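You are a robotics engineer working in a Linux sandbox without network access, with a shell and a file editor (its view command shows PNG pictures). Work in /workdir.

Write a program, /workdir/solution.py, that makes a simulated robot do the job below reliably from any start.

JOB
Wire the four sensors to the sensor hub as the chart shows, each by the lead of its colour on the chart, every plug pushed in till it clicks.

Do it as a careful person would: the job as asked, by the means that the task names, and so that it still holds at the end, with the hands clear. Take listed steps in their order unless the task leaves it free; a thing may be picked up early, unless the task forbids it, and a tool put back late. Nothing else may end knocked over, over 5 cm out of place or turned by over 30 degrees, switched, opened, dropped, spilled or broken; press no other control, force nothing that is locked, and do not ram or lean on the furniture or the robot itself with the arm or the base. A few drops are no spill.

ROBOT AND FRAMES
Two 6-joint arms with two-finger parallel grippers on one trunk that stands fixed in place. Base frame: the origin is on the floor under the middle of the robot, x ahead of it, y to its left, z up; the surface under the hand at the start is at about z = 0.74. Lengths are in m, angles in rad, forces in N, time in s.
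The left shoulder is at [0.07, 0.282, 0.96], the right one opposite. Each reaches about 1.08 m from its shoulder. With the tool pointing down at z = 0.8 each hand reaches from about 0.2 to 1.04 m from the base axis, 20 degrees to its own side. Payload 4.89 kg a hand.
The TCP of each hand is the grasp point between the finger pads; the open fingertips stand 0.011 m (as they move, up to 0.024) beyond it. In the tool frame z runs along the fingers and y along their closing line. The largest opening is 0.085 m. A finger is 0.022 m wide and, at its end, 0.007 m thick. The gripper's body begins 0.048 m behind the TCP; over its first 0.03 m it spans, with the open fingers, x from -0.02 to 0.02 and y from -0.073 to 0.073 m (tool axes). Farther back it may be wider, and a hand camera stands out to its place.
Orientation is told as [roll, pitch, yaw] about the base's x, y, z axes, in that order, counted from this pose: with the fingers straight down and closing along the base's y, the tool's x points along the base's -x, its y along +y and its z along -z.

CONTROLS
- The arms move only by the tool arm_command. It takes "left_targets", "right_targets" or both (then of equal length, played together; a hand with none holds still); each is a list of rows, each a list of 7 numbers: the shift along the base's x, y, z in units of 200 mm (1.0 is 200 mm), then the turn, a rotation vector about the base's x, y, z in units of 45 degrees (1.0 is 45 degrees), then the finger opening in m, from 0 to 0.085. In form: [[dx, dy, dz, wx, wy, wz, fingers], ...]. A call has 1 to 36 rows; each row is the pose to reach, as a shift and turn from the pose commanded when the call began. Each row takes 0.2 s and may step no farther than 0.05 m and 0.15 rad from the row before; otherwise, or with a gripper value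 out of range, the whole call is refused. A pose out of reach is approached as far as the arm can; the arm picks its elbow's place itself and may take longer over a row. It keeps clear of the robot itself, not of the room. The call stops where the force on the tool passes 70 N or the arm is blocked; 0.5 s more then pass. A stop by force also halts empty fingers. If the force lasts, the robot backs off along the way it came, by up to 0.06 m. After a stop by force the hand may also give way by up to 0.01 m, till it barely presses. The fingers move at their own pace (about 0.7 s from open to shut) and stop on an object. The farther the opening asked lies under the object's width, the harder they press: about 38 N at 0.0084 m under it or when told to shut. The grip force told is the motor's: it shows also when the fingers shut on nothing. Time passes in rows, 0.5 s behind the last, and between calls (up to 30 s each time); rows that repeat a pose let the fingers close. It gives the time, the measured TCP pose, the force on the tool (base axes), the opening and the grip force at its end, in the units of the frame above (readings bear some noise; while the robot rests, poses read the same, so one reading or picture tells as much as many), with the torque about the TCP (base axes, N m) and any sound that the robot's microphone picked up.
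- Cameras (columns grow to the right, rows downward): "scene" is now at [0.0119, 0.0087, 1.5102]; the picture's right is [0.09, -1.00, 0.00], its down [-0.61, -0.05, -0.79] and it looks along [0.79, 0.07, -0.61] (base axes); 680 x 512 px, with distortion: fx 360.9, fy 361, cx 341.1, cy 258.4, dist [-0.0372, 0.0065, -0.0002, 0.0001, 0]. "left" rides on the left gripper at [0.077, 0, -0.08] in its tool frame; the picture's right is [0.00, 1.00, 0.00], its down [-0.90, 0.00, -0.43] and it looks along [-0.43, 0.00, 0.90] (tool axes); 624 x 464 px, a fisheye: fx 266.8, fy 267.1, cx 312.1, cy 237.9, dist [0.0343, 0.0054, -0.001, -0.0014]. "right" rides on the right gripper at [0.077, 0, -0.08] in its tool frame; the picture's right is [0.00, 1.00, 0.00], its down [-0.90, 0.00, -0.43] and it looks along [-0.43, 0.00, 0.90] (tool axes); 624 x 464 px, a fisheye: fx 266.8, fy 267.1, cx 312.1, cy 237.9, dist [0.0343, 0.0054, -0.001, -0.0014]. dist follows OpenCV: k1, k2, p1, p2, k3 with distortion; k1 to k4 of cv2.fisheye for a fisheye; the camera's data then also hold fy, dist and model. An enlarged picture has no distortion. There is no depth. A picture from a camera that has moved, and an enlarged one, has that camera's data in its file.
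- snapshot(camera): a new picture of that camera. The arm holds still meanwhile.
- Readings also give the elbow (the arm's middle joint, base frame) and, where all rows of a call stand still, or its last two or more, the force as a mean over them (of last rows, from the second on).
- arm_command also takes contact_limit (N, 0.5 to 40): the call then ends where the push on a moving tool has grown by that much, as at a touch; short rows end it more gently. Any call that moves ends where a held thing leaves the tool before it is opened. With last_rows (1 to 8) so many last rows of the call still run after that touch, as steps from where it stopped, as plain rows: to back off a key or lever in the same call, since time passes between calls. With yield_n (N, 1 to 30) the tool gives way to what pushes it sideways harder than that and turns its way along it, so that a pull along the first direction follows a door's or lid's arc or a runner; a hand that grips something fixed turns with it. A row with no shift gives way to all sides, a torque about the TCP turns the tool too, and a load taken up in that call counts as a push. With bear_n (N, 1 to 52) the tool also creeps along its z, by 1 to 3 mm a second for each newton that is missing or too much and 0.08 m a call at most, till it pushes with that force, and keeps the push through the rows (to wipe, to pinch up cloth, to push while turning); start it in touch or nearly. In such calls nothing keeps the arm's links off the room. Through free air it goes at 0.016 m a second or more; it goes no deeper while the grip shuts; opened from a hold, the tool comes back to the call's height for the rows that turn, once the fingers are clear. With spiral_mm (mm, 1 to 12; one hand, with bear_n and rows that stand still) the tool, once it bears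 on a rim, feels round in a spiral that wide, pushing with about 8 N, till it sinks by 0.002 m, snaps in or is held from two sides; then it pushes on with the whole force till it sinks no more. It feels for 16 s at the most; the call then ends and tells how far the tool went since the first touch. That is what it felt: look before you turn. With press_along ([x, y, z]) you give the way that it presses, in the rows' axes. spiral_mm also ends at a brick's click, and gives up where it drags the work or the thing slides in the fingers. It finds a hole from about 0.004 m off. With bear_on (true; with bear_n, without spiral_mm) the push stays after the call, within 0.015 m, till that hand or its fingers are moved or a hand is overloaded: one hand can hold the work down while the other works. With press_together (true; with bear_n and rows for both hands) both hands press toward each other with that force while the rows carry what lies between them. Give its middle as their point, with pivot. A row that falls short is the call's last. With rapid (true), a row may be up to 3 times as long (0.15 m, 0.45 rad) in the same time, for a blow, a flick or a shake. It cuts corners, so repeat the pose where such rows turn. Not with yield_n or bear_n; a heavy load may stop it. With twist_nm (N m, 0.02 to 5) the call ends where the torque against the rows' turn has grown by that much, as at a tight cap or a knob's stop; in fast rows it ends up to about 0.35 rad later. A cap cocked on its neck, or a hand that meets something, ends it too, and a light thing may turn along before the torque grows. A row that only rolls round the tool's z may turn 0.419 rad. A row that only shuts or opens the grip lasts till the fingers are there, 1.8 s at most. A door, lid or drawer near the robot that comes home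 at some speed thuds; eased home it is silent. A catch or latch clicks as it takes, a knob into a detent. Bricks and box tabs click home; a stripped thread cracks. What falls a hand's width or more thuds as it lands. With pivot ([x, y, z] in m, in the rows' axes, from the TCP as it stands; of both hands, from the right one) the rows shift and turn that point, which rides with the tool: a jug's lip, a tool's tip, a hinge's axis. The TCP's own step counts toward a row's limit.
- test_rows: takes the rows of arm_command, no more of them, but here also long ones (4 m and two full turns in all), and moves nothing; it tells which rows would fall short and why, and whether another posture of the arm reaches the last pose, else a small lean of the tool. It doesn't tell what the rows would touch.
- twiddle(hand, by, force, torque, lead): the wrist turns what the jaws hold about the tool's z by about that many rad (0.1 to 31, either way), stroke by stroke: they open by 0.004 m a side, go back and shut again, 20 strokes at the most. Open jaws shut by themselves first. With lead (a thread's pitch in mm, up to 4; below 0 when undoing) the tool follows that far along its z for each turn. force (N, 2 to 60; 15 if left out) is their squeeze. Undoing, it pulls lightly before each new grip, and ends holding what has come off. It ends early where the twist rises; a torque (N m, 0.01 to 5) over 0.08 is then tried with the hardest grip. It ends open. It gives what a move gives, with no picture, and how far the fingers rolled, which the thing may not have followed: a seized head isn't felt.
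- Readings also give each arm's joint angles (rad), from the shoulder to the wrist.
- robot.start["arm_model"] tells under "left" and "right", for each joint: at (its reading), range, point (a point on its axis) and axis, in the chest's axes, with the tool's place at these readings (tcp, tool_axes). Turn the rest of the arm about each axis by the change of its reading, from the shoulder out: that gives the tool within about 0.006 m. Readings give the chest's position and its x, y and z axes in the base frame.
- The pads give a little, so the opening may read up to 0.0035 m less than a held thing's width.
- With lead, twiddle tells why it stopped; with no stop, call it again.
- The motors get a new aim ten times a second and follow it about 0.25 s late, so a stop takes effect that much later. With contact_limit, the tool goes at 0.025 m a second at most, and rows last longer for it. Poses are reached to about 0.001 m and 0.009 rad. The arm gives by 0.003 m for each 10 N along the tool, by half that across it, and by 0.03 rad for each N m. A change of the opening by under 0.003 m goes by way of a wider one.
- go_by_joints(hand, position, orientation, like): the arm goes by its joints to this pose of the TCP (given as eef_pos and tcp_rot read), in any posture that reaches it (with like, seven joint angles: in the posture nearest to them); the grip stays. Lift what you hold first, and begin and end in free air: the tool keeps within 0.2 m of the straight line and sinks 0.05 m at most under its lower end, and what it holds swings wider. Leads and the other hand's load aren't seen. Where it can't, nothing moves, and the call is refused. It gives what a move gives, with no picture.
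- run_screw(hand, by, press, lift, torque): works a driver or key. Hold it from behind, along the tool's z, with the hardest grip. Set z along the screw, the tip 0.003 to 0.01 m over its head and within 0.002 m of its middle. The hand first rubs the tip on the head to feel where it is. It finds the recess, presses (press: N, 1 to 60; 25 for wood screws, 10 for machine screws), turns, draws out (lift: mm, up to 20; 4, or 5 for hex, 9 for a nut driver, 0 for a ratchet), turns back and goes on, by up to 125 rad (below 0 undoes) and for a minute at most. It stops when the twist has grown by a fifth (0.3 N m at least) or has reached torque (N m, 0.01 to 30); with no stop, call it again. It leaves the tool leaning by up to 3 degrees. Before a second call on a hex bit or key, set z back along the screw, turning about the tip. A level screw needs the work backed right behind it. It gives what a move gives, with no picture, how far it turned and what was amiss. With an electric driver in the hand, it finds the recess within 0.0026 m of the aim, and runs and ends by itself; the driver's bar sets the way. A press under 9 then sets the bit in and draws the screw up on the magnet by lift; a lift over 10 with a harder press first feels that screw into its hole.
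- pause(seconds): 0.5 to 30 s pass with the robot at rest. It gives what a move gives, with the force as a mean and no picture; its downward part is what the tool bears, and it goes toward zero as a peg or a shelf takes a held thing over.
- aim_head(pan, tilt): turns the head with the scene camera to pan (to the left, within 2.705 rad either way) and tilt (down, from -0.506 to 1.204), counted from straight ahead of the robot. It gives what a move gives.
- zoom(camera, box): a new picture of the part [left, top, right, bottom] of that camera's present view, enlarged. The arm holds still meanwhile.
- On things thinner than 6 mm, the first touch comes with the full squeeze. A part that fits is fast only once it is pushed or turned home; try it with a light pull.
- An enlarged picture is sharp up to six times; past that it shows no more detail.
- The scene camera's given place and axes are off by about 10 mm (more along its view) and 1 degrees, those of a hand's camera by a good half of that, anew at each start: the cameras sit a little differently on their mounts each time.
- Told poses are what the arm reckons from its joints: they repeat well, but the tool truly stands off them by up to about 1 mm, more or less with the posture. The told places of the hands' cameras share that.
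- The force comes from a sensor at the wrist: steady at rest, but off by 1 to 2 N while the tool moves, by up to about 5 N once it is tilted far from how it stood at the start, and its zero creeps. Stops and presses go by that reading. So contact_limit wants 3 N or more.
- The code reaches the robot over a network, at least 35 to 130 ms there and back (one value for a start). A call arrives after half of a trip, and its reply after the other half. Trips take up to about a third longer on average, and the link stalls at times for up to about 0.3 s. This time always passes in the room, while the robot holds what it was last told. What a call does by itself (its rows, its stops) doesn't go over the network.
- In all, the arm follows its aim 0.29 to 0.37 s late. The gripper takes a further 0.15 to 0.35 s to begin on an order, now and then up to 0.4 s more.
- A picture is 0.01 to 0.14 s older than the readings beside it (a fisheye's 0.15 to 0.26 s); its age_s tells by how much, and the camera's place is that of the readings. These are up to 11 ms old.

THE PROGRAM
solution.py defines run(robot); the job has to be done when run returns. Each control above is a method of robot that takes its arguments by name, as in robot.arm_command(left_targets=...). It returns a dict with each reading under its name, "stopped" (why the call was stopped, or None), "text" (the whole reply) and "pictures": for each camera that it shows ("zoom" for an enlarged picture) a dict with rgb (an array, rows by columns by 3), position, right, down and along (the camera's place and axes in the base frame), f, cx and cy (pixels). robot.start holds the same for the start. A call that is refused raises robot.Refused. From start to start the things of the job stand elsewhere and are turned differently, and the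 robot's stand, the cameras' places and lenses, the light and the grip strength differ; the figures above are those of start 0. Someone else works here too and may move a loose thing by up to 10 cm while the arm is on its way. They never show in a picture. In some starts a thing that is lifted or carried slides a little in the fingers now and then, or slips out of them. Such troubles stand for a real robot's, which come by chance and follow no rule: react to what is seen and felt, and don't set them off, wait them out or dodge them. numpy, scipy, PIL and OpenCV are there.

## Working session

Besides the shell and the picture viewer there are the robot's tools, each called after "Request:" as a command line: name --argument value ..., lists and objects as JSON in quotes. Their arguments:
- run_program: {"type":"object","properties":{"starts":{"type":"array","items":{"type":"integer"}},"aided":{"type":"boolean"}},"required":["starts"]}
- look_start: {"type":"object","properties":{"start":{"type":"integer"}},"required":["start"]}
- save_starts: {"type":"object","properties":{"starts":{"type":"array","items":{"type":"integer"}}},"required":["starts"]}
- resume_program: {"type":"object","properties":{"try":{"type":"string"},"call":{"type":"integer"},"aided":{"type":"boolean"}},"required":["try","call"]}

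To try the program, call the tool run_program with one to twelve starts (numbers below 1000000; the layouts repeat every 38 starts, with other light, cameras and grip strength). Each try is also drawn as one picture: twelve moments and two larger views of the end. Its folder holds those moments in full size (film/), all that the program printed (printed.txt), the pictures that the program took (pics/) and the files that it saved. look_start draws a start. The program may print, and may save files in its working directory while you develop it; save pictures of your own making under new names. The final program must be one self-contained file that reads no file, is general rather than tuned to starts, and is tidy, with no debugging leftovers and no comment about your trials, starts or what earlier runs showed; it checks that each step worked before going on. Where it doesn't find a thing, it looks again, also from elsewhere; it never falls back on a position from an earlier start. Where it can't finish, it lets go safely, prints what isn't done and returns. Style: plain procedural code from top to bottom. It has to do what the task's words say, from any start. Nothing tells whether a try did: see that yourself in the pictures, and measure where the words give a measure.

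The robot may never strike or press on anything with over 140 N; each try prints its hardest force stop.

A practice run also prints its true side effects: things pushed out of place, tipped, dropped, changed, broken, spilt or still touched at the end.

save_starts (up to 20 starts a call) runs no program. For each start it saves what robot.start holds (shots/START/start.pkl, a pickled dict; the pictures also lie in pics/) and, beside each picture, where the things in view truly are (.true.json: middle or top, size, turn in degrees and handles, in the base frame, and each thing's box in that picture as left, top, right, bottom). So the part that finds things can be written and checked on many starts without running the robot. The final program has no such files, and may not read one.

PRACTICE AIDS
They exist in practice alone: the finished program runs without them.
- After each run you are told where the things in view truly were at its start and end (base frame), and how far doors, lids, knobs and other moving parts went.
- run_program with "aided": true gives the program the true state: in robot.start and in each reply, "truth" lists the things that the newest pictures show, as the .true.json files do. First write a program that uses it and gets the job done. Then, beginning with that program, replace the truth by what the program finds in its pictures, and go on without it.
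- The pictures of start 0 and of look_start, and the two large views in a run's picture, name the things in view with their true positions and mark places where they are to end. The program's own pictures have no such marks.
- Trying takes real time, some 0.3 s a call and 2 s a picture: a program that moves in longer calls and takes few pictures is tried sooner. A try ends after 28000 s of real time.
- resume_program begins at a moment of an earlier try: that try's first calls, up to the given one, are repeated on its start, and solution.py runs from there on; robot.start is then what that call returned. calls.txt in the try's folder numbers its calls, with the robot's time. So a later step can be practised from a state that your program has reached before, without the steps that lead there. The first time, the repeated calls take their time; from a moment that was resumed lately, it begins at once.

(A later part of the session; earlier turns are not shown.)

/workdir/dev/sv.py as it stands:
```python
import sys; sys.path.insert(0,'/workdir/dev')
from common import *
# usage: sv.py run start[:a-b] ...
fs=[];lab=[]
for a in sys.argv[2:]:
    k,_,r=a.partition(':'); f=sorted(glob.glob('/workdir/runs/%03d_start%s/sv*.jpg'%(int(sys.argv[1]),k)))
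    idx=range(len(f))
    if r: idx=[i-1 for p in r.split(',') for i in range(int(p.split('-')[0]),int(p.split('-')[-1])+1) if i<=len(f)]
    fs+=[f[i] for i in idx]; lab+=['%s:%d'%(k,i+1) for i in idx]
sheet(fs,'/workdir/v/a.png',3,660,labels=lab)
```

Request:
run_program --starts '[3010,3011,3012,3013,3014,3015,3016,3017,3018,3019]'

```text
start 3010: the program ran to its end; ended at 774 s after 360 calls; force stops 0; side effects: none; picture: runs/042_start3010/film.png
truly, at the start (base frame, m): yellow lead middle [0.64, -0.332, 0.743]; yellow plug middle [0.627, -0.177, 0.748], turned 15.0 degrees; yellow plug middle [0.672, -0.196, 0.748], turned -3.0 degrees; green lead middle [0.651, 0.241, 0.743]; green plug middle [0.605, 0.088, 0.748], turned 172.0 degrees; green plug middle [0.674, 0.102, 0.748], turned -102.0 degrees; red lead middle [0.768, -0.289, 0.743]; red plug middle [0.717, -0.151, 0.748], turned -154.0 degrees; red plug middle [0.766, -0.145, 0.748], turned 26.0 degrees; blue lead middle [0.675, 0.077, 0.743]; blue plug middle [0.705, -0.075, 0.748], turned -162.0 degrees; blue plug middle [0.743, -0.046, 0.748], turned 18.0 degrees
truly, at the end (base frame, m): yellow lead middle [0.676, 0.112, 0.764]; yellow plug middle [0.8, 0.26, 0.793], turned -90.0 degrees; yellow plug middle [0.8, -0.032, 0.793], turned 100.0 degrees; green lead middle [0.688, 0.016, 0.771]; green plug middle [0.799, 0.145, 0.794], turned -56.0 degrees; green plug middle [0.799, -0.104, 0.794], turned 41.0 degrees; red lead middle [0.674, -0.128, 0.774]; red plug middle [0.799, -0.245, 0.793], turned -90.0 degrees; red plug middle [0.8, 0.004, 0.793], turned 109.0 degrees; blue lead middle [0.666, -0.242, 0.763]; blue plug middle [0.8, -0.36, 0.793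], turned 95.0 degrees; blue plug middle [0.8, -0.14, 0.793], turned 90.0 degrees
seated 8 steps 21 carries 6 moves 0 pushes 12 t 774 INJ@146 reach@157 carry@157 INJ@410 thud@412 slip@416 INJ@550 slip@557 again again again again

start 3011: the program ran to its end; ended at 848 s after 378 calls; force stops 0; side effects: none; picture: runs/042_start3011/film.png
truly, at the start (base frame, m): yellow lead middle [0.7, -0.193, 0.743]; yellow plug middle [0.628, -0.055, 0.748], turned 24.0 degrees; yellow plug middle [0.677, -0.056, 0.748], turned 17.0 degrees; green lead middle [0.721, 0.322, 0.743]; green plug middle [0.638, 0.19, 0.748], turned 156.0 degrees; green plug middle [0.687, 0.186, 0.748], turned 156.0 degrees; red lead middle [0.77, -0.302, 0.744]; red plug middle [0.767, -0.148, 0.748], turned 177.0 degrees; red plug middle [0.792, -0.165, 0.748], turned 178.0 degrees; blue lead middle [0.72, 0.212, 0.744]; blue plug middle [0.737, 0.055, 0.748], turned -147.0 degrees; blue plug middle [0.767, 0.094, 0.748], turned 34.0 degrees
truly, at the end (base frame, m): yellow lead middle [0.676, 0.166, 0.768]; yellow plug middle [0.8, 0.018, 0.793], turned -89.0 degrees; yellow plug middle [0.8, 0.31, 0.793], turned 69.0 degrees; green lead middle [0.689, 0.067, 0.772]; green plug middle [0.799, 0.195, 0.794], turned -43.0 degrees; green plug middle [0.799, -0.054, 0.794], turned 75.0 degrees; red lead middle [0.691, -0.066, 0.771]; red plug middle [0.799, -0.195, 0.793], turned -102.0 degrees; red plug middle [0.8, 0.054, 0.793], turned 94.0 degrees; blue lead middle [0.669, -0.178, 0.764]; blue plug middle [0.799, -0.31, 0.793], turned -36.0 degrees; blue plug middle [0.8, -0.09, 0.793], turned 85.0 degrees
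seated 8 steps 23 carries 6 moves 1 pushes 12 t 848 INJ@334 carry@348 INJ@490 thud@491 slip@496 INJ@609 thud@610 slip@616 again again again again

start 3012: the program ran to its end; ended at 1070 s after 489 calls; force stops 0; side effects: none; picture: runs/042_start3012/film.png
truly, at the start (base frame, m): yellow lead middle [0.769, -0.321, 0.744]; yellow plug middle [0.743, -0.175, 0.748], turned 15.0 degrees; yellow plug middle [0.792, -0.178, 0.748], turned 15.0 degrees; green lead middle [0.668, 0.17, 0.743]; green plug middle [0.632, 0.018, 0.748], turned 175.0 degrees; green plug middle [0.679, 0.03, 0.748], turned 174.0 degrees; red lead middle [0.747, -0.235, 0.743]; red plug middle [0.723, -0.086, 0.748], turned -172.0 degrees; red plug middle [0.771, -0.094, 0.748], turned 10.0 degrees; blue lead middle [0.772, 0.168, 0.743]; blue plug middle [0.728, 0.028, 0.748], turned 157.0 degrees; blue plug middle [0.777, 0.024, 0.748], turned -23.0 degrees
truly, at the end (base frame, m): yellow lead middle [0.676, 0.172, 0.765]; yellow plug middle [0.8, 0.31, 0.793], turned -91.0 degrees; yellow plug middle [0.8, 0.018, 0.793], turned 137.0 degrees; green lead middle [0.695, 0.075, 0.775]; green plug middle [0.799, -0.054, 0.794], turned -101.0 degrees; green plug middle [0.799, 0.195, 0.794], turned 98.0 degrees; red lead middle [0.691, -0.069, 0.772]; red plug middle [0.8, -0.195, 0.793], turned -121.0 degrees; red plug middle [0.8, 0.054, 0.793], turned 109.0 degrees; blue lead middle [0.666, -0.209, 0.764]; blue plug middle [0.8, -0.31, 0.793], turned 88.0 degrees; blue plug middle [0.8, -0.09, 0.793], turned 89.0 degrees
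seated 8 steps 31 carries 12 moves 4 pushes 14 t 1069 INJ@82 reach@95 move@95 carry@95 draw carry@122 draw carry@148 take@407 draw carry@411 draw carry@435 INJ@758 thud@760 slip@764 INJ@814 slip@819 again again again again again again

start 3013: the program ran to its end; ended at 941 s after 423 calls; force stops 0; side effects: none; picture: runs/042_start3013/film.png
truly, at the start (base frame, m): yellow lead middle [0.645, -0.133, 0.743]; yellow plug middle [0.611, 0.019, 0.748], turned 19.0 degrees; yellow plug middle [0.658, 0.006, 0.748], turned 5.0 degrees; green lead middle [0.694, 0.349, 0.743]; green plug middle [0.631, 0.206, 0.748], turned 164.0 degrees; green plug middle [0.68, 0.209, 0.748], turned -171.0 degrees; red lead middle [0.728, -0.135, 0.743]; red plug middle [0.708, 0.019, 0.748], turned 0.0 degrees; red plug middle [0.754, 0.003, 0.748], turned 0.0 degrees; blue lead middle [0.719, 0.247, 0.744]; blue plug middle [0.693, 0.093, 0.748], turned 178.0 degrees; blue plug middle [0.74, 0.108, 0.748], turned -1.0 degrees
truly, at the end (base frame, m): yellow lead middle [0.676, 0.21, 0.764]; yellow plug middle [0.8, 0.36, 0.793], turned -92.0 degrees; yellow plug middle [0.8, 0.068, 0.793], turned 91.0 degrees; green lead middle [0.69, 0.124, 0.776]; green plug middle [0.8, -0.004, 0.794], turned -110.0 degrees; green plug middle [0.799, 0.245, 0.794], turned -169.0 degrees; red lead middle [0.686, -0.019, 0.775]; red plug middle [0.8, -0.145, 0.793], turned 107.0 degrees; red plug middle [0.799, 0.103, 0.794], turned -93.0 degrees; blue lead middle [0.666, -0.147, 0.765]; blue plug middle [0.8, -0.26, 0.793], turned -79.0 degrees; blue plug middle [0.8, -0.04, 0.793], turned 78.0 degrees
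seated 8 steps 24 carries 7 moves 2 pushes 17 t 940 INJ@270 reach@280 move@280 carry@280 draw carry@310 INJ@534 thud@536 slip@540 INJ@629 slip@634 push@670 stop@694 push@694 push@700 stop@724 push@724 fail@726 again again again again again

start 3014: the program ran to its end; ended at 737 s after 342 calls; force stops 0; side effects: none; picture: runs/042_start3014/film.png
truly, at the start (base frame, m): yellow lead middle [0.71, -0.208, 0.745]; yellow plug middle [0.613, -0.088, 0.748], turned 24.0 degrees; yellow plug middle [0.681, -0.064, 0.748], turned -134.0 degrees; green lead middle [0.678, 0.256, 0.743]; green plug middle [0.627, 0.108, 0.748], turned 169.0 degrees; green plug middle [0.675, 0.115, 0.748], turned 169.0 degrees; red lead middle [0.715, -0.193, 0.744]; red plug middle [0.722, -0.031, 0.748], turned -8.0 degrees; red plug middle [0.764, -0.071, 0.748], turned -12.0 degrees; blue lead middle [0.769, 0.324, 0.743]; blue plug middle [0.718, 0.188, 0.748], turned 151.0 degrees; blue plug middle [0.766, 0.179, 0.748], turned -29.0 degrees
truly, at the end (base frame, m): yellow lead middle [0.676, 0.211, 0.765]; yellow plug middle [0.8, 0.36, 0.793], turned -103.0 degrees; yellow plug middle [0.8, 0.068, 0.794], turned 103.0 degrees; green lead middle [0.689, 0.117, 0.772]; green plug middle [0.8, 0.245, 0.794], turned -73.0 degrees; green plug middle [0.799, -0.004, 0.794], turned 71.0 degrees; red lead middle [0.692, -0.024, 0.772]; red plug middle [0.799, 0.104, 0.794], turned -81.0 degrees; red plug middle [0.8, -0.145, 0.793], turned 86.0 degrees; blue lead middle [0.666, -0.161, 0.765]; blue plug middle [0.8, -0.26, 0.793], turned -54.0 degrees; blue plug middle [0.8, -0.04, 0.793], turned 82.0 degrees
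seated 8 steps 19 carries 7 moves 1 pushes 9 t 737 INJ@83 reach@94 carry@94 draw carry@119 INJ@463 thud@464 slip@468 INJ@489 slip@494 again

start 3015: the program ran to its end; ended at 870 s after 403 calls; force stops 0; side effects: none; picture: runs/042_start3015/film.png
truly, at the start (base frame, m): yellow lead middle [0.679, -0.295, 0.743]; yellow plug middle [0.625, -0.149, 0.748], turned 13.0 degrees; yellow plug middle [0.673, -0.155, 0.748], turned 12.0 degrees; green lead middle [0.626, 0.231, 0.743]; green plug middle [0.613, 0.075, 0.748], turned -177.0 degrees; green plug middle [0.658, 0.094, 0.748], turned -178.0 degrees; red lead middle [0.688, -0.175, 0.746]; red plug middle [0.737, -0.031, 0.748], turned -25.0 degrees; red plug middle [0.773, -0.065, 0.748], turned 154.0 degrees; blue lead middle [0.74, 0.277, 0.743]; blue plug middle [0.734, 0.122, 0.748], turned -174.0 degrees; blue plug middle [0.778, 0.142, 0.748], turned 6.0 degrees
truly, at the end (base frame, m): yellow lead middle [0.677, 0.161, 0.763]; yellow plug middle [0.8, 0.31, 0.793], turned -93.0 degrees; yellow plug middle [0.8, 0.018, 0.793], turned 97.0 degrees; green lead middle [0.688, 0.066, 0.771]; green plug middle [0.799, 0.195, 0.794], turned -19.0 degrees; green plug middle [0.8, -0.054, 0.793], turned 74.0 degrees; red lead middle [0.67, -0.067, 0.767]; red plug middle [0.8, 0.054, 0.793], turned 91.0 degrees; red plug middle [0.8, -0.195, 0.793], turned 160.0 degrees; blue lead middle [0.665, -0.194, 0.765]; blue plug middle [0.8, -0.31, 0.793], turned 15.0 degrees; blue plug middle [0.8, -0.09, 0.793], turned 86.0 degrees
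seated 8 steps 24 carries 7 moves 1 pushes 14 t 870 INJ@142 carry@153 take@170 carry@174 INJ@464 thud@465 slip@469 INJ@642 thud@644 slip@649 again again again again again again

start 3016: the program ran to its end; ended at 752 s after 350 calls; force stops 0; side effects: none; picture: runs/042_start3016/film.png
truly, at the start (base frame, m): yellow lead middle [0.704, -0.279, 0.743]; yellow plug middle [0.626, -0.144, 0.748], turned -161.0 degrees; yellow plug middle [0.674, -0.142, 0.748], turned 22.0 degrees; green lead middle [0.586, 0.261, 0.739]; green plug middle [0.635, 0.114, 0.748], turned -152.0 degrees; green plug middle [0.668, 0.149, 0.748], turned -152.0 degrees; red lead middle [0.701, -0.208, 0.748]; red plug middle [0.684, -0.055, 0.748], turned -2.0 degrees; red plug middle [0.73, -0.073, 0.748], turned -1.0 degrees; blue lead middle [0.777, 0.233, 0.743]; blue plug middle [0.734, 0.098, 0.748], turned 148.0 degrees; blue plug middle [0.782, 0.088, 0.748], turned -32.0 degrees
truly, at the end (base frame, m): yellow lead middle [0.676, 0.161, 0.764]; yellow plug middle [0.8, 0.31, 0.793], turned -91.0 degrees; yellow plug middle [0.8, 0.018, 0.793], turned 89.0 degrees; green lead middle [0.689, 0.067, 0.77]; green plug middle [0.8, 0.195, 0.794], turned 14.0 degrees; green plug middle [0.8, -0.054, 0.793], turned 35.0 degrees; red lead middle [0.698, -0.067, 0.772]; red plug middle [0.799, -0.195, 0.794], turned -114.0 degrees; red plug middle [0.8, 0.054, 0.794], turned 103.0 degrees; blue lead middle [0.668, -0.219, 0.765]; blue plug middle [0.8, -0.31, 0.793], turned 90.0 degrees; blue plug middle [0.8, -0.09, 0.793], turned 92.0 degrees
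seated 8 steps 20 carries 7 moves 1 pushes 10 t 752 draw carry@70 INJ@276 carry@289 INJ@429 thud@430 slip@434 INJ@513 thud@514 slip@518 again again

start 3017: the program ran to its end; ended at 849 s after 375 calls; force stops 0; side effects: none; picture: runs/042_start3017/film.png
truly, at the start (base frame, m): yellow lead middle [0.679, -0.319, 0.743]; yellow plug middle [0.628, -0.173, 0.748], turned 25.0 degrees; yellow plug middle [0.676, -0.18, 0.748], turned 11.0 degrees; green lead middle [0.685, 0.339, 0.745]; green plug middle [0.622, 0.197, 0.749], turned -88.0 degrees; green plug middle [0.662, 0.209, 0.748], turned -4.0 degrees; red lead middle [0.77, -0.3, 0.743]; red plug middle [0.743, -0.15, 0.748], turned -173.0 degrees; red plug middle [0.791, -0.159, 0.748], turned 9.0 degrees; blue lead middle [0.742, 0.238, 0.743]; blue plug middle [0.715, 0.086, 0.748], turned 175.0 degrees; blue plug middle [0.759, 0.098, 0.748], turned -1.0 degrees
truly, at the end (base frame, m): yellow lead middle [0.676, 0.161, 0.765]; yellow plug middle [0.8, 0.31, 0.794], turned -107.0 degrees; yellow plug middle [0.8, 0.018, 0.793], turned 103.0 degrees; green lead middle [0.69, 0.074, 0.775]; green plug middle [0.799, -0.054, 0.794], turned -101.0 degrees; green plug middle [0.8, 0.195, 0.794], turned 106.0 degrees; red lead middle [0.69, -0.068, 0.772]; red plug middle [0.799, -0.195, 0.793], turned -129.0 degrees; red plug middle [0.799, 0.053, 0.794], turned 97.0 degrees; blue lead middle [0.666, -0.206, 0.768]; blue plug middle [0.8, -0.09, 0.793], turned -175.0 degrees; blue plug middle [0.8, -0.31, 0.793], turned 148.0 degrees
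seated 8 steps 21 carries 7 moves 0 pushes 12 t 848 INJ@202 reach@212 move@212 carry@212 INJ@532 thud@533 slip@538 INJ@621 thud@623 slip@628 again again again again

start 3018: the program ran to its end; ended at 844 s after 384 calls; force stops 0; side effects: none; picture: runs/042_start3018/film.png
truly, at the start (base frame, m): yellow lead middle [0.729, -0.176, 0.744]; yellow plug middle [0.678, -0.029, 0.748], turned 11.0 degrees; yellow plug middle [0.726, -0.037, 0.748], turned 8.0 degrees; green lead middle [0.712, 0.284, 0.743]; green plug middle [0.671, 0.134, 0.748], turned 172.0 degrees; green plug middle [0.718, 0.144, 0.748], turned 172.0 degrees; red lead middle [0.751, -0.24, 0.746]; red plug middle [0.792, -0.094, 0.748], turned -29.0 degrees; red plug middle [0.822, -0.116, 0.748], turned -28.0 degrees; blue lead middle [0.79, 0.173, 0.743]; blue plug middle [0.707, 0.042, 0.748], turned 156.0 degrees; blue plug middle [0.755, 0.037, 0.748], turned -24.0 degrees
truly, at the end (base frame, m): yellow lead middle [0.726, 0.212, 0.764]; yellow plug middle [0.85, 0.36, 0.793], turned -104.0 degrees; yellow plug middle [0.85, 0.068, 0.793], turned 87.0 degrees; green lead middle [0.74, 0.117, 0.771]; green plug middle [0.849, 0.245, 0.794], turned -62.0 degrees; green plug middle [0.849, -0.004, 0.794], turned 60.0 degrees; red lead middle [0.772, -0.012, 0.777]; red plug middle [0.849, -0.145, 0.793], turned -75.0 degrees; red plug middle [0.849, 0.104, 0.794], turned 49.0 degrees; blue lead middle [0.715, -0.145, 0.765]; blue plug middle [0.85, -0.26, 0.793], turned -69.0 degrees; blue plug middle [0.85, -0.04, 0.793], turned 91.0 degrees
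seated 8 steps 25 carries 9 moves 1 pushes 12 t 844 INJ@148 carry@158 carry@168 carry@178 carry@187 carry@197 INJ@433 slip@438 INJ@599 thud@600 slip@606 again again again again

start 3019: the program ran to its end; ended at 817 s after 363 calls; force stops 0; side effects: none; picture: runs/042_start3019/film.png
truly, at the start (base frame, m): yellow lead middle [0.67, -0.3, 0.743]; yellow plug middle [0.636, -0.148, 0.748], turned 23.0 degrees; yellow plug middle [0.683, -0.161, 0.748], turned 5.0 degrees; green lead middle [0.617, 0.27, 0.743]; green plug middle [0.626, 0.115, 0.748], turned -169.0 degrees; green plug middle [0.668, 0.14, 0.748], turned -169.0 degrees; red lead middle [0.764, -0.147, 0.743]; red plug middle [0.713, -0.007, 0.748], turned -157.0 degrees; red plug middle [0.761, -0.003, 0.748], turned 24.0 degrees; blue lead middle [0.77, 0.239, 0.743]; blue plug middle [0.727, 0.096, 0.748], turned 160.0 degrees; blue plug middle [0.776, 0.095, 0.748], turned -20.0 degrees
truly, at the end (base frame, m): yellow lead middle [0.676, 0.16, 0.764]; yellow plug middle [0.8, 0.309, 0.794], turned -114.0 degrees; yellow plug middle [0.8, 0.018, 0.793], turned -90.0 degrees; green lead middle [0.69, 0.068, 0.771]; green plug middle [0.8, 0.195, 0.794], turned -54.0 degrees; green plug middle [0.799, -0.054, 0.794], turned 72.0 degrees; red lead middle [0.691, -0.071, 0.77]; red plug middle [0.799, -0.195, 0.794], turned 178.0 degrees; red plug middle [0.8, 0.054, 0.793], turned 100.0 degrees; blue lead middle [0.666, -0.207, 0.764]; blue plug middle [0.8, -0.31, 0.793], turned 92.0 degrees; blue plug middle [0.8, -0.09, 0.793], turned 87.0 degrees
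seated 8 steps 20 carries 7 moves 1 pushes 11 t 816 INJ@85 reach@96 move@96 carry@96 draw carry@134 INJ@517 thud@518 slip@523 INJ@576 thud@578 slip@582 again again again
```

```bash
cd /workdir && awk '$1>140 && $1<250' runs/042_start3018/log.txt | grep -v -e ' under ' -e 'fit q' | cut -c1-210; echo; awk '$1>78 && $1<760' runs/042_start3012/log.txt | grep -e carry -e carried -e INJ -e REACH -e 'laid' -e 'take False' | cut -c1-150; python dev/sv.py 42 3018:3,4,8,9 3012:2-12
```

```text
 140.8 SURVEY 3 seated 0 | red [  22. -563.  -46.] h152 r0; red [ -28. -527.  -46.] h-17 r0; yellow [-167. -135.  -46.] h105 r0; yellow [-125. -158.  -46.] h105 r0; green [ 22. 559. -46.] h-5 r0; green [ 42. 49
 140.8   lane right 0.00 (array([-213., -521.,  -23.]), 'tilt 0.2')
 148.0  INJECT drop at [  46.3 -519.7  284.7]
 158.3  carried False right
 162.5 SURVEY 4 seated 0 | red [  91. -520.  -46.] h125 r0; red [  47. -583.  -46.] h128 r0; yellow [-167. -135.  -46.] h105 r0; yellow [-125. -158.  -46.] h105 r0; green [ 22. 559. -46.] h-5 r0; green [ 44. 49
 162.5  carry red to -0.52
 168.2   cable [ 104. -668.  -52.] (array([ 190., -669.,  -52.]), array([ 169., -627.,  -52.]), 'move c1.38 t-277 w18 lean-0 roll0 h-50', 'off 52')
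 168.2  carried False right
 172.2 SURVEY 5 seated 0 | red [  91. -520.  -46.] h125 r0; red [  47. -583.  -46.] h128 r0; yellow [-167. -135.  -46.] h105 r0; yellow [-125. -158.  -46.] h105 r0; green [ 23. 559. -46.] h-5 r0; green [ 43. 49
 172.2  carry red to -0.52
 178.0   cable [ 101. -670.  -52.] (array([ 187., -668.,  -52.]), array([ 166., -623.,  -52.]), 'move c1.45 t-277 w18 lean-0 roll0 h-50', 'off 55')
 178.0  carried False right
 181.8 SURVEY 6 seated 0 | red [  91. -520.  -46.] h125 r0; red [  47. -583.  -46.] h128 r0; yellow [-167. -135.  -46.] h105 r0; yellow [-125. -158.  -46.] h105 r0; green [ 22. 558. -46.] h-5 r0; green [ 42. 49
 181.8  carry red to -0.52
 187.3   cable [ 102. -669.  -52.] (array([ 188., -670.,  -52.]), array([ 170., -628.,  -52.]), 'move c1.46 t-277 w18 lean-0 roll0 h-50', 'off 54')
 187.3  carried False right
 191.1 SURVEY 7 seated 0 | red [  91. -521.  -46.] h125 r0; red [  47. -583.  -46.] h130 r0; yellow [-167. -135.  -46.] h105 r0; yellow [-125. -158.  -46.] h105 r0; green [ 22. 559. -46.] h-5 r0; green [ 44. 49
 191.1  carry red to -0.52
 196.6   cable [ 104. -668.  -52.] (array([ 187., -669.,  -52.]), array([ 166., -624.,  -52.]), 'move c1.35 t-277 w18 lean-0 roll0 h-50', 'off 51')
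 196.6  carried False right
 200.4 SURVEY 8 seated 0 | red [  91. -520.  -46.] h125 r0; red [  47. -583.  -46.] h130 r0; yellow [-167. -135.  -46.] h105 r0; yellow [-125. -158.  -46.] h105 r0; green [ 23. 559. -46.] h-5 r0; green [ 44. 49
 200.4  carry blue to 0.44
 206.3   cable [-31. 231. -52.] (array([-35., 230., -52.]), array([-35., 227., -52.]), 'move c0.21 t-277 w18 lean-0 roll0 h-10', 'off 3')
 206.3   lane left 0.00 (array([-213.,  441.,  -23.]), 'tilt 0.2')
 206.3   lane left 0.00 (array([-223.,  441.,  -23.]), 'tilt 0.3')
 206.3   lane left 0.00 (array([-213.,  441.,  -23.]), 'tilt 0.2')
 215.3  take True short 0.8 tcp [-35.2 227.  -29. ] F [-0.1 -0.7 -0.4] op 4.1

  81.9  INJECT drop at [-142.7  175.3  302.6]
  94.8    REACH  can: row 4 (row 4: joint 3 at its end (1 is at the shoulder); short by 0.017 m and 0.0 rad)
  94.8  carried False left
  99.3  carry green to 0.52
 122.2  laid at [-120.2  377.6  -24.9]
 122.2  carried False left
 125.7  carry green to 0.52
 147.9  laid at [-120.2  472.5  -24.9]
 147.9  carried False left
 150.5  carry green to 0.52
 209.6  carried True left
 213.6  carry red to -0.52
 271.2  carried True right
 277.2  carry blue to 0.44
 334.3  carried True left
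 338.0  carry yellow to 0.16
 391.8  carried True right
 396.2  carry red to -0.49
 407.4  take False short 6.0 tcp [-231.6 -195.8  -25.2] F [ 0.2 -0.3  0.2] op 0.0
 410.7  carried False right
 413.6  carry red to -0.49
 435.3  laid at [-119.9  -18.5  -27.3]
 435.3  carried False right
 439.7  carry red to -0.49
 494.2  carried True right
 498.6  carry blue to -0.20
 556.8  carried True left
 758.3  INJECT drop at [-63.1 267.7  81.8]
```

View /workdir/v/a.png

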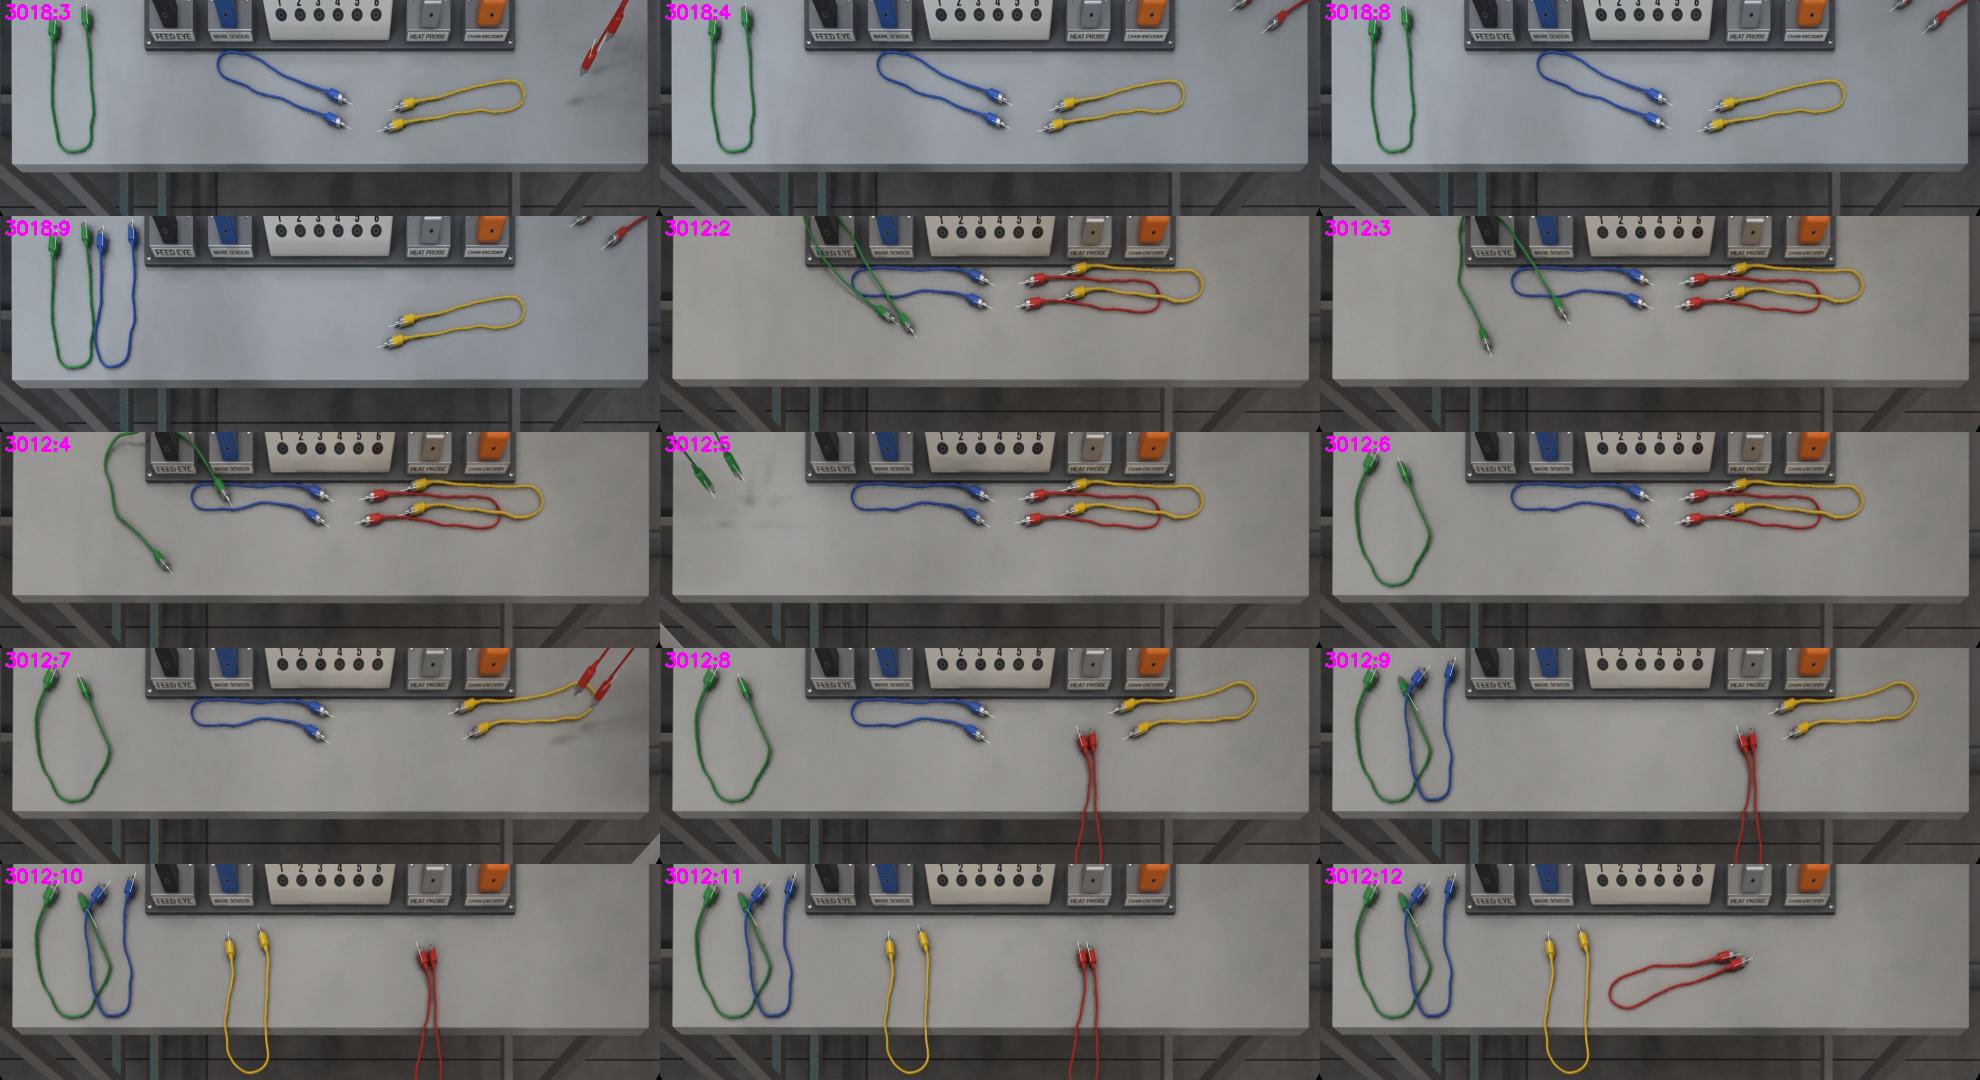

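```bash
cd /workdir && cat dev/build.sh && sh dev/build.sh final && wc -l solution.py && awk 'length>130' solution.py | wc -l && sed -n 1,260p solution.py
```

```text
cd /workdir
if [ "$1" = final ]; then cat dev/p1.py dev/p2.py dev/p3.py > solution.py; else cat dev/p1.py dev/p2.py dev/p3.py dev/dbg.py > solution.py; fi
python -m py_compile solution.py && wc -l solution.py
1455 solution.py
1455 solution.py
1
"""Wire the four sensors to the sensor hub as the chart shows.

The head camera finds the rail, reads the chart and surveys the leads before every step.  First each lead is lifted by
its bend and laid out by itself on the side of its sockets.  Then the plugs are seated one by one, each till it clicks.
Each hand camera is calibrated on the hub's ports and guides its hand: it measures the plug on the table, the plug in
the fingers and the socket.  Lengths are in m and angles in rad.
"""
import itertools
import re

import cv2
import numpy as np
from scipy.optimize import least_squares
from scipy.spatial.transform import Rotation

# ---------------------------------------------------------------------------------------------------- the things

TABLE_Z = 0.74
UP = np.array([0.0, 0.0, 1.0])
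HUES = {"red": (2, 11), "yellow": (50, 14), "green": (132, 25), "blue": (222, 14), "orange": (24, 9)}
COLOURS = ("red", "yellow", "green", "blue")

# Rail frame: the origin lies between hub ports 3 and 4, x runs into the sockets, y to the left and z up.
SOCKET_HEIGHT = 0.054
PORTS = {"hub %d" % (k + 1): 0.09 - 0.036 * k for k in range(6)}
SENSORS = {"feed eye": 0.31, "mark sensor": 0.195, "heat probe": -0.195, "chain encoder": -0.31}
SOCKETS = {**PORTS, **SENSORS}
PORT_RADIUS, HOLE_RADIUS = 0.0103, 0.00315
FIXTURES = [  # boxes in the rail frame: lower and upper corner
    ((-0.012, -0.375, -0.06), (0.11, 0.375, -0.046)),  # base plate
    ((0.0, -0.123, -0.06), (0.10, 0.123, 0.05)),  # hub
    ((-0.001, 0.15, -0.06), (0.08, 0.355, -0.022)),  # left sensor blocks
    ((-0.001, -0.355, -0.06), (0.08, -0.15, -0.022)),  # right sensor blocks
    ((0.0, 0.296, -0.06), (0.05, 0.324, 0.036)),  # feed eye
    ((0.0, 0.179, -0.06), (0.08, 0.211, 0.044)),  # mark sensor
    ((0.0, -0.213, -0.06), (0.04, -0.177, 0.034)),  # heat probe
    ((0.014, -0.2, -0.06), (0.024, -0.19, 0.088)),  # its rod
    ((0.0, -0.337, -0.06), (0.08, -0.283, 0.034)),  # chain encoder
    ((0.08, -0.35, -0.06), (0.4, 0.35, 0.4)),  # the room that the chart may take
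]
TABLE_FRONT, RAIL_END, TABLE_END = -0.238, 0.375, 0.65
FRONT_LANE, INNER_LANE, SIDE_LANE, OUTER_LANE = 0.4, 0.44, 0.49, 0.52  # where leads wait, before and beside the rail's end
LANE_ROOM = 0.04  # a lead that lies nearer than this to a lane's middle line blocks it

# Plug: places along its axis, from the middle of the coloured barrel toward the pin.
BARREL_RADIUS, BARREL_END, COLLAR_END, PIN_END, RELIEF_END = 0.0078, 0.011, 0.019, 0.0283, -0.021
CABLE_RADIUS, LYING_Z = 0.0021, 0.008
HALF_LEAD = 0.277  # from the bend in a lead's middle to the tip of a pin

# ---------------------------------------------------------------------------------------------------- the robot

SIDE = {"left": 1.0, "right": -1.0}
TOOL_DOWN = np.diag([-1.0, 1.0, -1.0])
CAMERA_PLACE = np.array([0.077, 0.0, -0.08])
CAMERA_AXES = np.array([[0.0, 1.0, 0.0], [-0.9025, 0.0, -0.4307], [-0.4307, 0.0, 0.9025]])  # right, down, along
FINGERTIP = 0.024  # how far the nearly shut fingers reach beyond the TCP
WIDE_OPEN, READY_OPEN, RELEASE_OPEN, SHUT = 0.085, 0.04, 0.0225, 0.0
LEAN = 0.2  # how far the tool leans back from the sockets while it holds a level plug
HOVER = 0.11  # how far back along the fingers the hand stands to look at a plug
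AWKWARD = 1.6  # a plug whose best grasp costs more than this is moved first
MOST_STEPS, MOST_CARRIES = 40, 5


# ---------------------------------------------------------------------------------------------------- geometry

def unit(v):
    return v / np.linalg.norm(v, axis=-1, keepdims=True)


def dot(a, b):
    return np.sum(a * b, axis=-1, keepdims=True)


def wrap(angle):
    return (angle + np.pi) % (2 * np.pi) - np.pi


def direction(heading, rise=0.0):
    heading, rise = np.broadcast_arrays(heading, rise)
    return np.stack([np.cos(heading) * np.cos(rise), np.sin(heading) * np.cos(rise), np.sin(rise)], -1)


def heading_of(v):
    return np.arctan2(v[1], v[0])


def tool_axes(heading, lean=0.0, roll=0.0):
    """The tool's axes when it faces `heading`, leans back toward its camera and then rolls about the heading."""
    return Rotation.from_euler("yxz", np.stack(np.broadcast_arrays(-lean, roll, heading), -1)).as_matrix() @ TOOL_DOWN


def rail_axes(rail):
    return Rotation.from_euler("z", rail[3]).as_matrix()


def from_rail(rail, points):
    return rail[:3] + np.asarray(points, float) @ rail_axes(rail).T


def to_rail(rail, points):
    return (np.asarray(points, float) - rail[:3]) @ rail_axes(rail)


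def socket_place(rail, socket):
    return from_rail(rail, [0.0, SOCKETS[socket], 0.0])


def table_height(rail):
    return rail[2] - SOCKET_HEIGHT


def open_table(rail, points):
    """Which points lie in front of the rail, beside it or on its corners, where loose leads may be."""
    x, y, _ = np.moveaxis(to_rail(rail, points), -1, 0)
    beside = np.abs(y) > RAIL_END + np.where(x < 0.05, -0.025, 0.012)
    return ((x < -0.005) | beside) & (np.abs(y) < TABLE_END + 0.02)


# ---------------------------------------------------------------------------------------------------- moving

def take_note(job, reply):
    """Keep the newest readings, and the sounds of plugs that latch or come out."""
    job["now"] = reply
    job["sounds"] += re.findall("snap|pop", str(reply.get("heard", "")))
    return reply


def hand_pose(job, hand):
    turn = Rotation.from_euler("xyz", job["now"][hand + "_tcp_rot"]).as_matrix()
    return np.array(job["now"][hand + "_eef_pos"], float), turn @ TOOL_DOWN


def arm_heading(hand, point):
    """The heading of the arm's plane when its wrist stands over `point`."""
    out = point[:2] - [0.06, 0.42 * SIDE[hand]]
    return heading_of(out) + SIDE[hand] * np.arcsin(0.133 / max(np.linalg.norm(out), 0.2))


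def tool_angles(hand, position, axes):
    """Roll, pitch and yaw of the tool, the yaw counted so that it never passes the wrist's end stop."""
    roll, pitch, yaw = Rotation.from_matrix(axes @ TOOL_DOWN).as_euler("xyz")
    heading = arm_heading(hand, position - 0.242 * axes[:, 2])
    return np.array([roll, pitch, heading + wrap(yaw - heading)])


def in_reach(hand, position, axes):
    wrist = position - 0.242 * axes[:, 2]
    heading = arm_heading(hand, wrist)
    last_link = unit(np.cross(axes[:, 2], direction(heading + np.pi / 2)))
    shoulder = np.array([0.06, 0.42 * SIDE[hand], 0.96]) - 0.133 * SIDE[hand] * direction(heading + np.pi / 2)
    stretch = np.linalg.norm(wrist - 0.1 * last_link - shoulder)
    return 0.25 < stretch < 0.8 and abs(tool_angles(hand, position, axes)[2] - heading) < 2.95


def path_poses(hand, start, path, step):
    """The poses of single rows along straight lines through the poses of `path`."""
    poses = []
    for (p0, r0), (p1, r1) in zip([start] + path, path):
        a0, a1 = tool_angles(hand, p0, r0), tool_angles(hand, p1, r1)
        count = int(max(np.linalg.norm(p1 - p0) / step, np.linalg.norm(a1 - a0) / 0.112)) + 1
        for share in np.arange(1, count + 1) / count:
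            turn = Rotation.from_euler("xyz", a0 + share * (a1 - a0)).as_matrix()
            poses.append((p0 + share * (p1 - p0), turn @ TOOL_DOWN))
    return poses


def rows_for(start, poses, opening):
    return [[*map(float, (p - start[0]) / 0.2), *map(float, Rotation.from_matrix(r @ start[1].T).as_rotvec() / (np.pi / 4)),
             float(opening)] for p, r in poses]


def without_swing(hand, start, poses):
    """The poses averaged twice over one second, the period of a hanging lead, so that they do not set it swinging."""
    values = np.array([np.r_[p, tool_angles(hand, p, r)] for p, r in [start] * 8 + poses + poses[-1:] * 8])
    values = np.array([np.convolve(column, np.convolve(np.ones(5), np.ones(5)) / 25, "valid") for column in values.T]).T
    return [(v[:3], Rotation.from_euler("xyz", v[3:]).as_matrix() @ TOOL_DOWN) for v in values]


def move(job, hand, path, opening, step=0.045, rest=0, smooth=False, **options):
    """Take a hand through the poses of `path` and rest there for some rows.  Tells whether it got there."""
    start = hand_pose(job, hand)
    poses = path_poses(hand, start, list(path), step)
    poses += poses[-1:] * rest
    for first in range(0, len(poses), 27):
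        part = without_swing(hand, start, poses[first:first + 27]) if smooth else poses[first:first + 27]
        try:
            reply = take_note(job, job["robot"].arm_command(**{hand + "_targets": rows_for(start, part, opening)}, **options))
        except job["robot"].Refused:
            return False
        start = part[-1]
        if reply["stopped"] or np.linalg.norm(hand_pose(job, hand)[0] - start[0]) > 0.02:
            return False
    return True


def park(job, hand):
    """Take an empty hand up and out to its own side, clear of the table and of the head camera's view."""
    position, axes = hand_pose(job, hand)
    home = np.array([0.4, 0.54 * SIDE[hand], 1.03])
    if np.linalg.norm(position - home) > 0.02:
        raised = np.array([position[0] - 0.02, position[1], max(position[2], 0.9)])
        move(job, hand, [(raised, axes), (home, tool_axes(0.0))], READY_OPEN)


# ---------------------------------------------------------------------------------------------------- pictures

def project(picture, points):
    """Pixel coordinates of points of the base frame."""
    offset = np.asarray(points, float) - picture["position"]
    x, y, z = offset @ picture["right"], offset @ picture["down"], offset @ picture["along"]
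    if picture.get("model") == "fisheye":
        radius = np.hypot(x, y) + 1e-12
        angle = np.arctan2(radius, z)
        scale = angle * (1 + sum(k * angle ** (2 * n + 2) for n, k in enumerate(picture["dist"]))) / radius
    else:
        scale = 1 / np.maximum(z, 1e-3)
        if "dist" in picture:
            square = (x * x + y * y) * scale ** 2
            scale = scale * (1 + picture["dist"][0] * square + picture["dist"][1] * square ** 2)
    return np.stack([picture["cx"] + picture["f"] * x * scale, picture["cy"] + picture.get("fy", picture["f"]) * y * scale], -1)


def on_plane(picture, pixel, point, normal):
    """Where the ray through a pixel of an enlarged picture meets a plane."""
    pixel = np.asarray(pixel, float)
    ray = (picture["along"] + picture["right"] * (pixel[..., :1] - picture["cx"]) / picture["f"]
           + picture["down"] * (pixel[..., 1:] - picture["cy"]) / picture["f"])
    return picture["position"] + ray * ((point - picture["position"]) @ normal) / dot(ray, normal)


def sample(picture, image, points, outside=0.0):
    """The values of `image`, which is laid out like `picture`, at points of the base frame."""
    pixels = project(picture, points).astype(np.float32)
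    flat = pixels.reshape(-1, 2)
    padded = np.resize(flat, (-(-len(flat) // 512), 512, 2))
    values = cv2.remap(image, padded, None, cv2.INTER_LINEAR, borderValue=(outside,) * 4)
    return values.reshape(-1, *image.shape[2:])[:len(flat)].reshape(pixels.shape[:-1] + image.shape[2:])


def pixels_per_metre(picture, points):
    return picture["f"] / np.linalg.norm(points - picture["position"], axis=-1)


def grid(origin, across, down, columns, rows):
    return origin + np.asarray(columns)[None, :, None] * across + np.asarray(rows)[:, None, None] * down


def corrected(picture, fix):
    """The picture with its camera shifted and turned on its mount by `fix`."""
    axes = np.array([picture["right"], picture["down"], picture["along"]]).T
    right, down, along = (axes @ Rotation.from_rotvec(fix[3:]).as_matrix()).T
    return dict(picture, position=picture["position"] + axes @ fix[:3], right=right, down=down, along=along)


def colour_cast(rgb, cast=None):
    """The colour that grey things have in a picture, from the pixels near a first guess of it or else from all."""
    pixels = rgb[::3, ::3].reshape(-1, 3).astype(np.float32)
    pixels = pixels[(pixels.max(1) > 30) & (pixels.max(1) < 245)]
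    if cast is not None:
        pixels = pixels[np.ptp(pixels / cast, axis=1) < 0.3 * np.max(pixels / cast, axis=1)]
```

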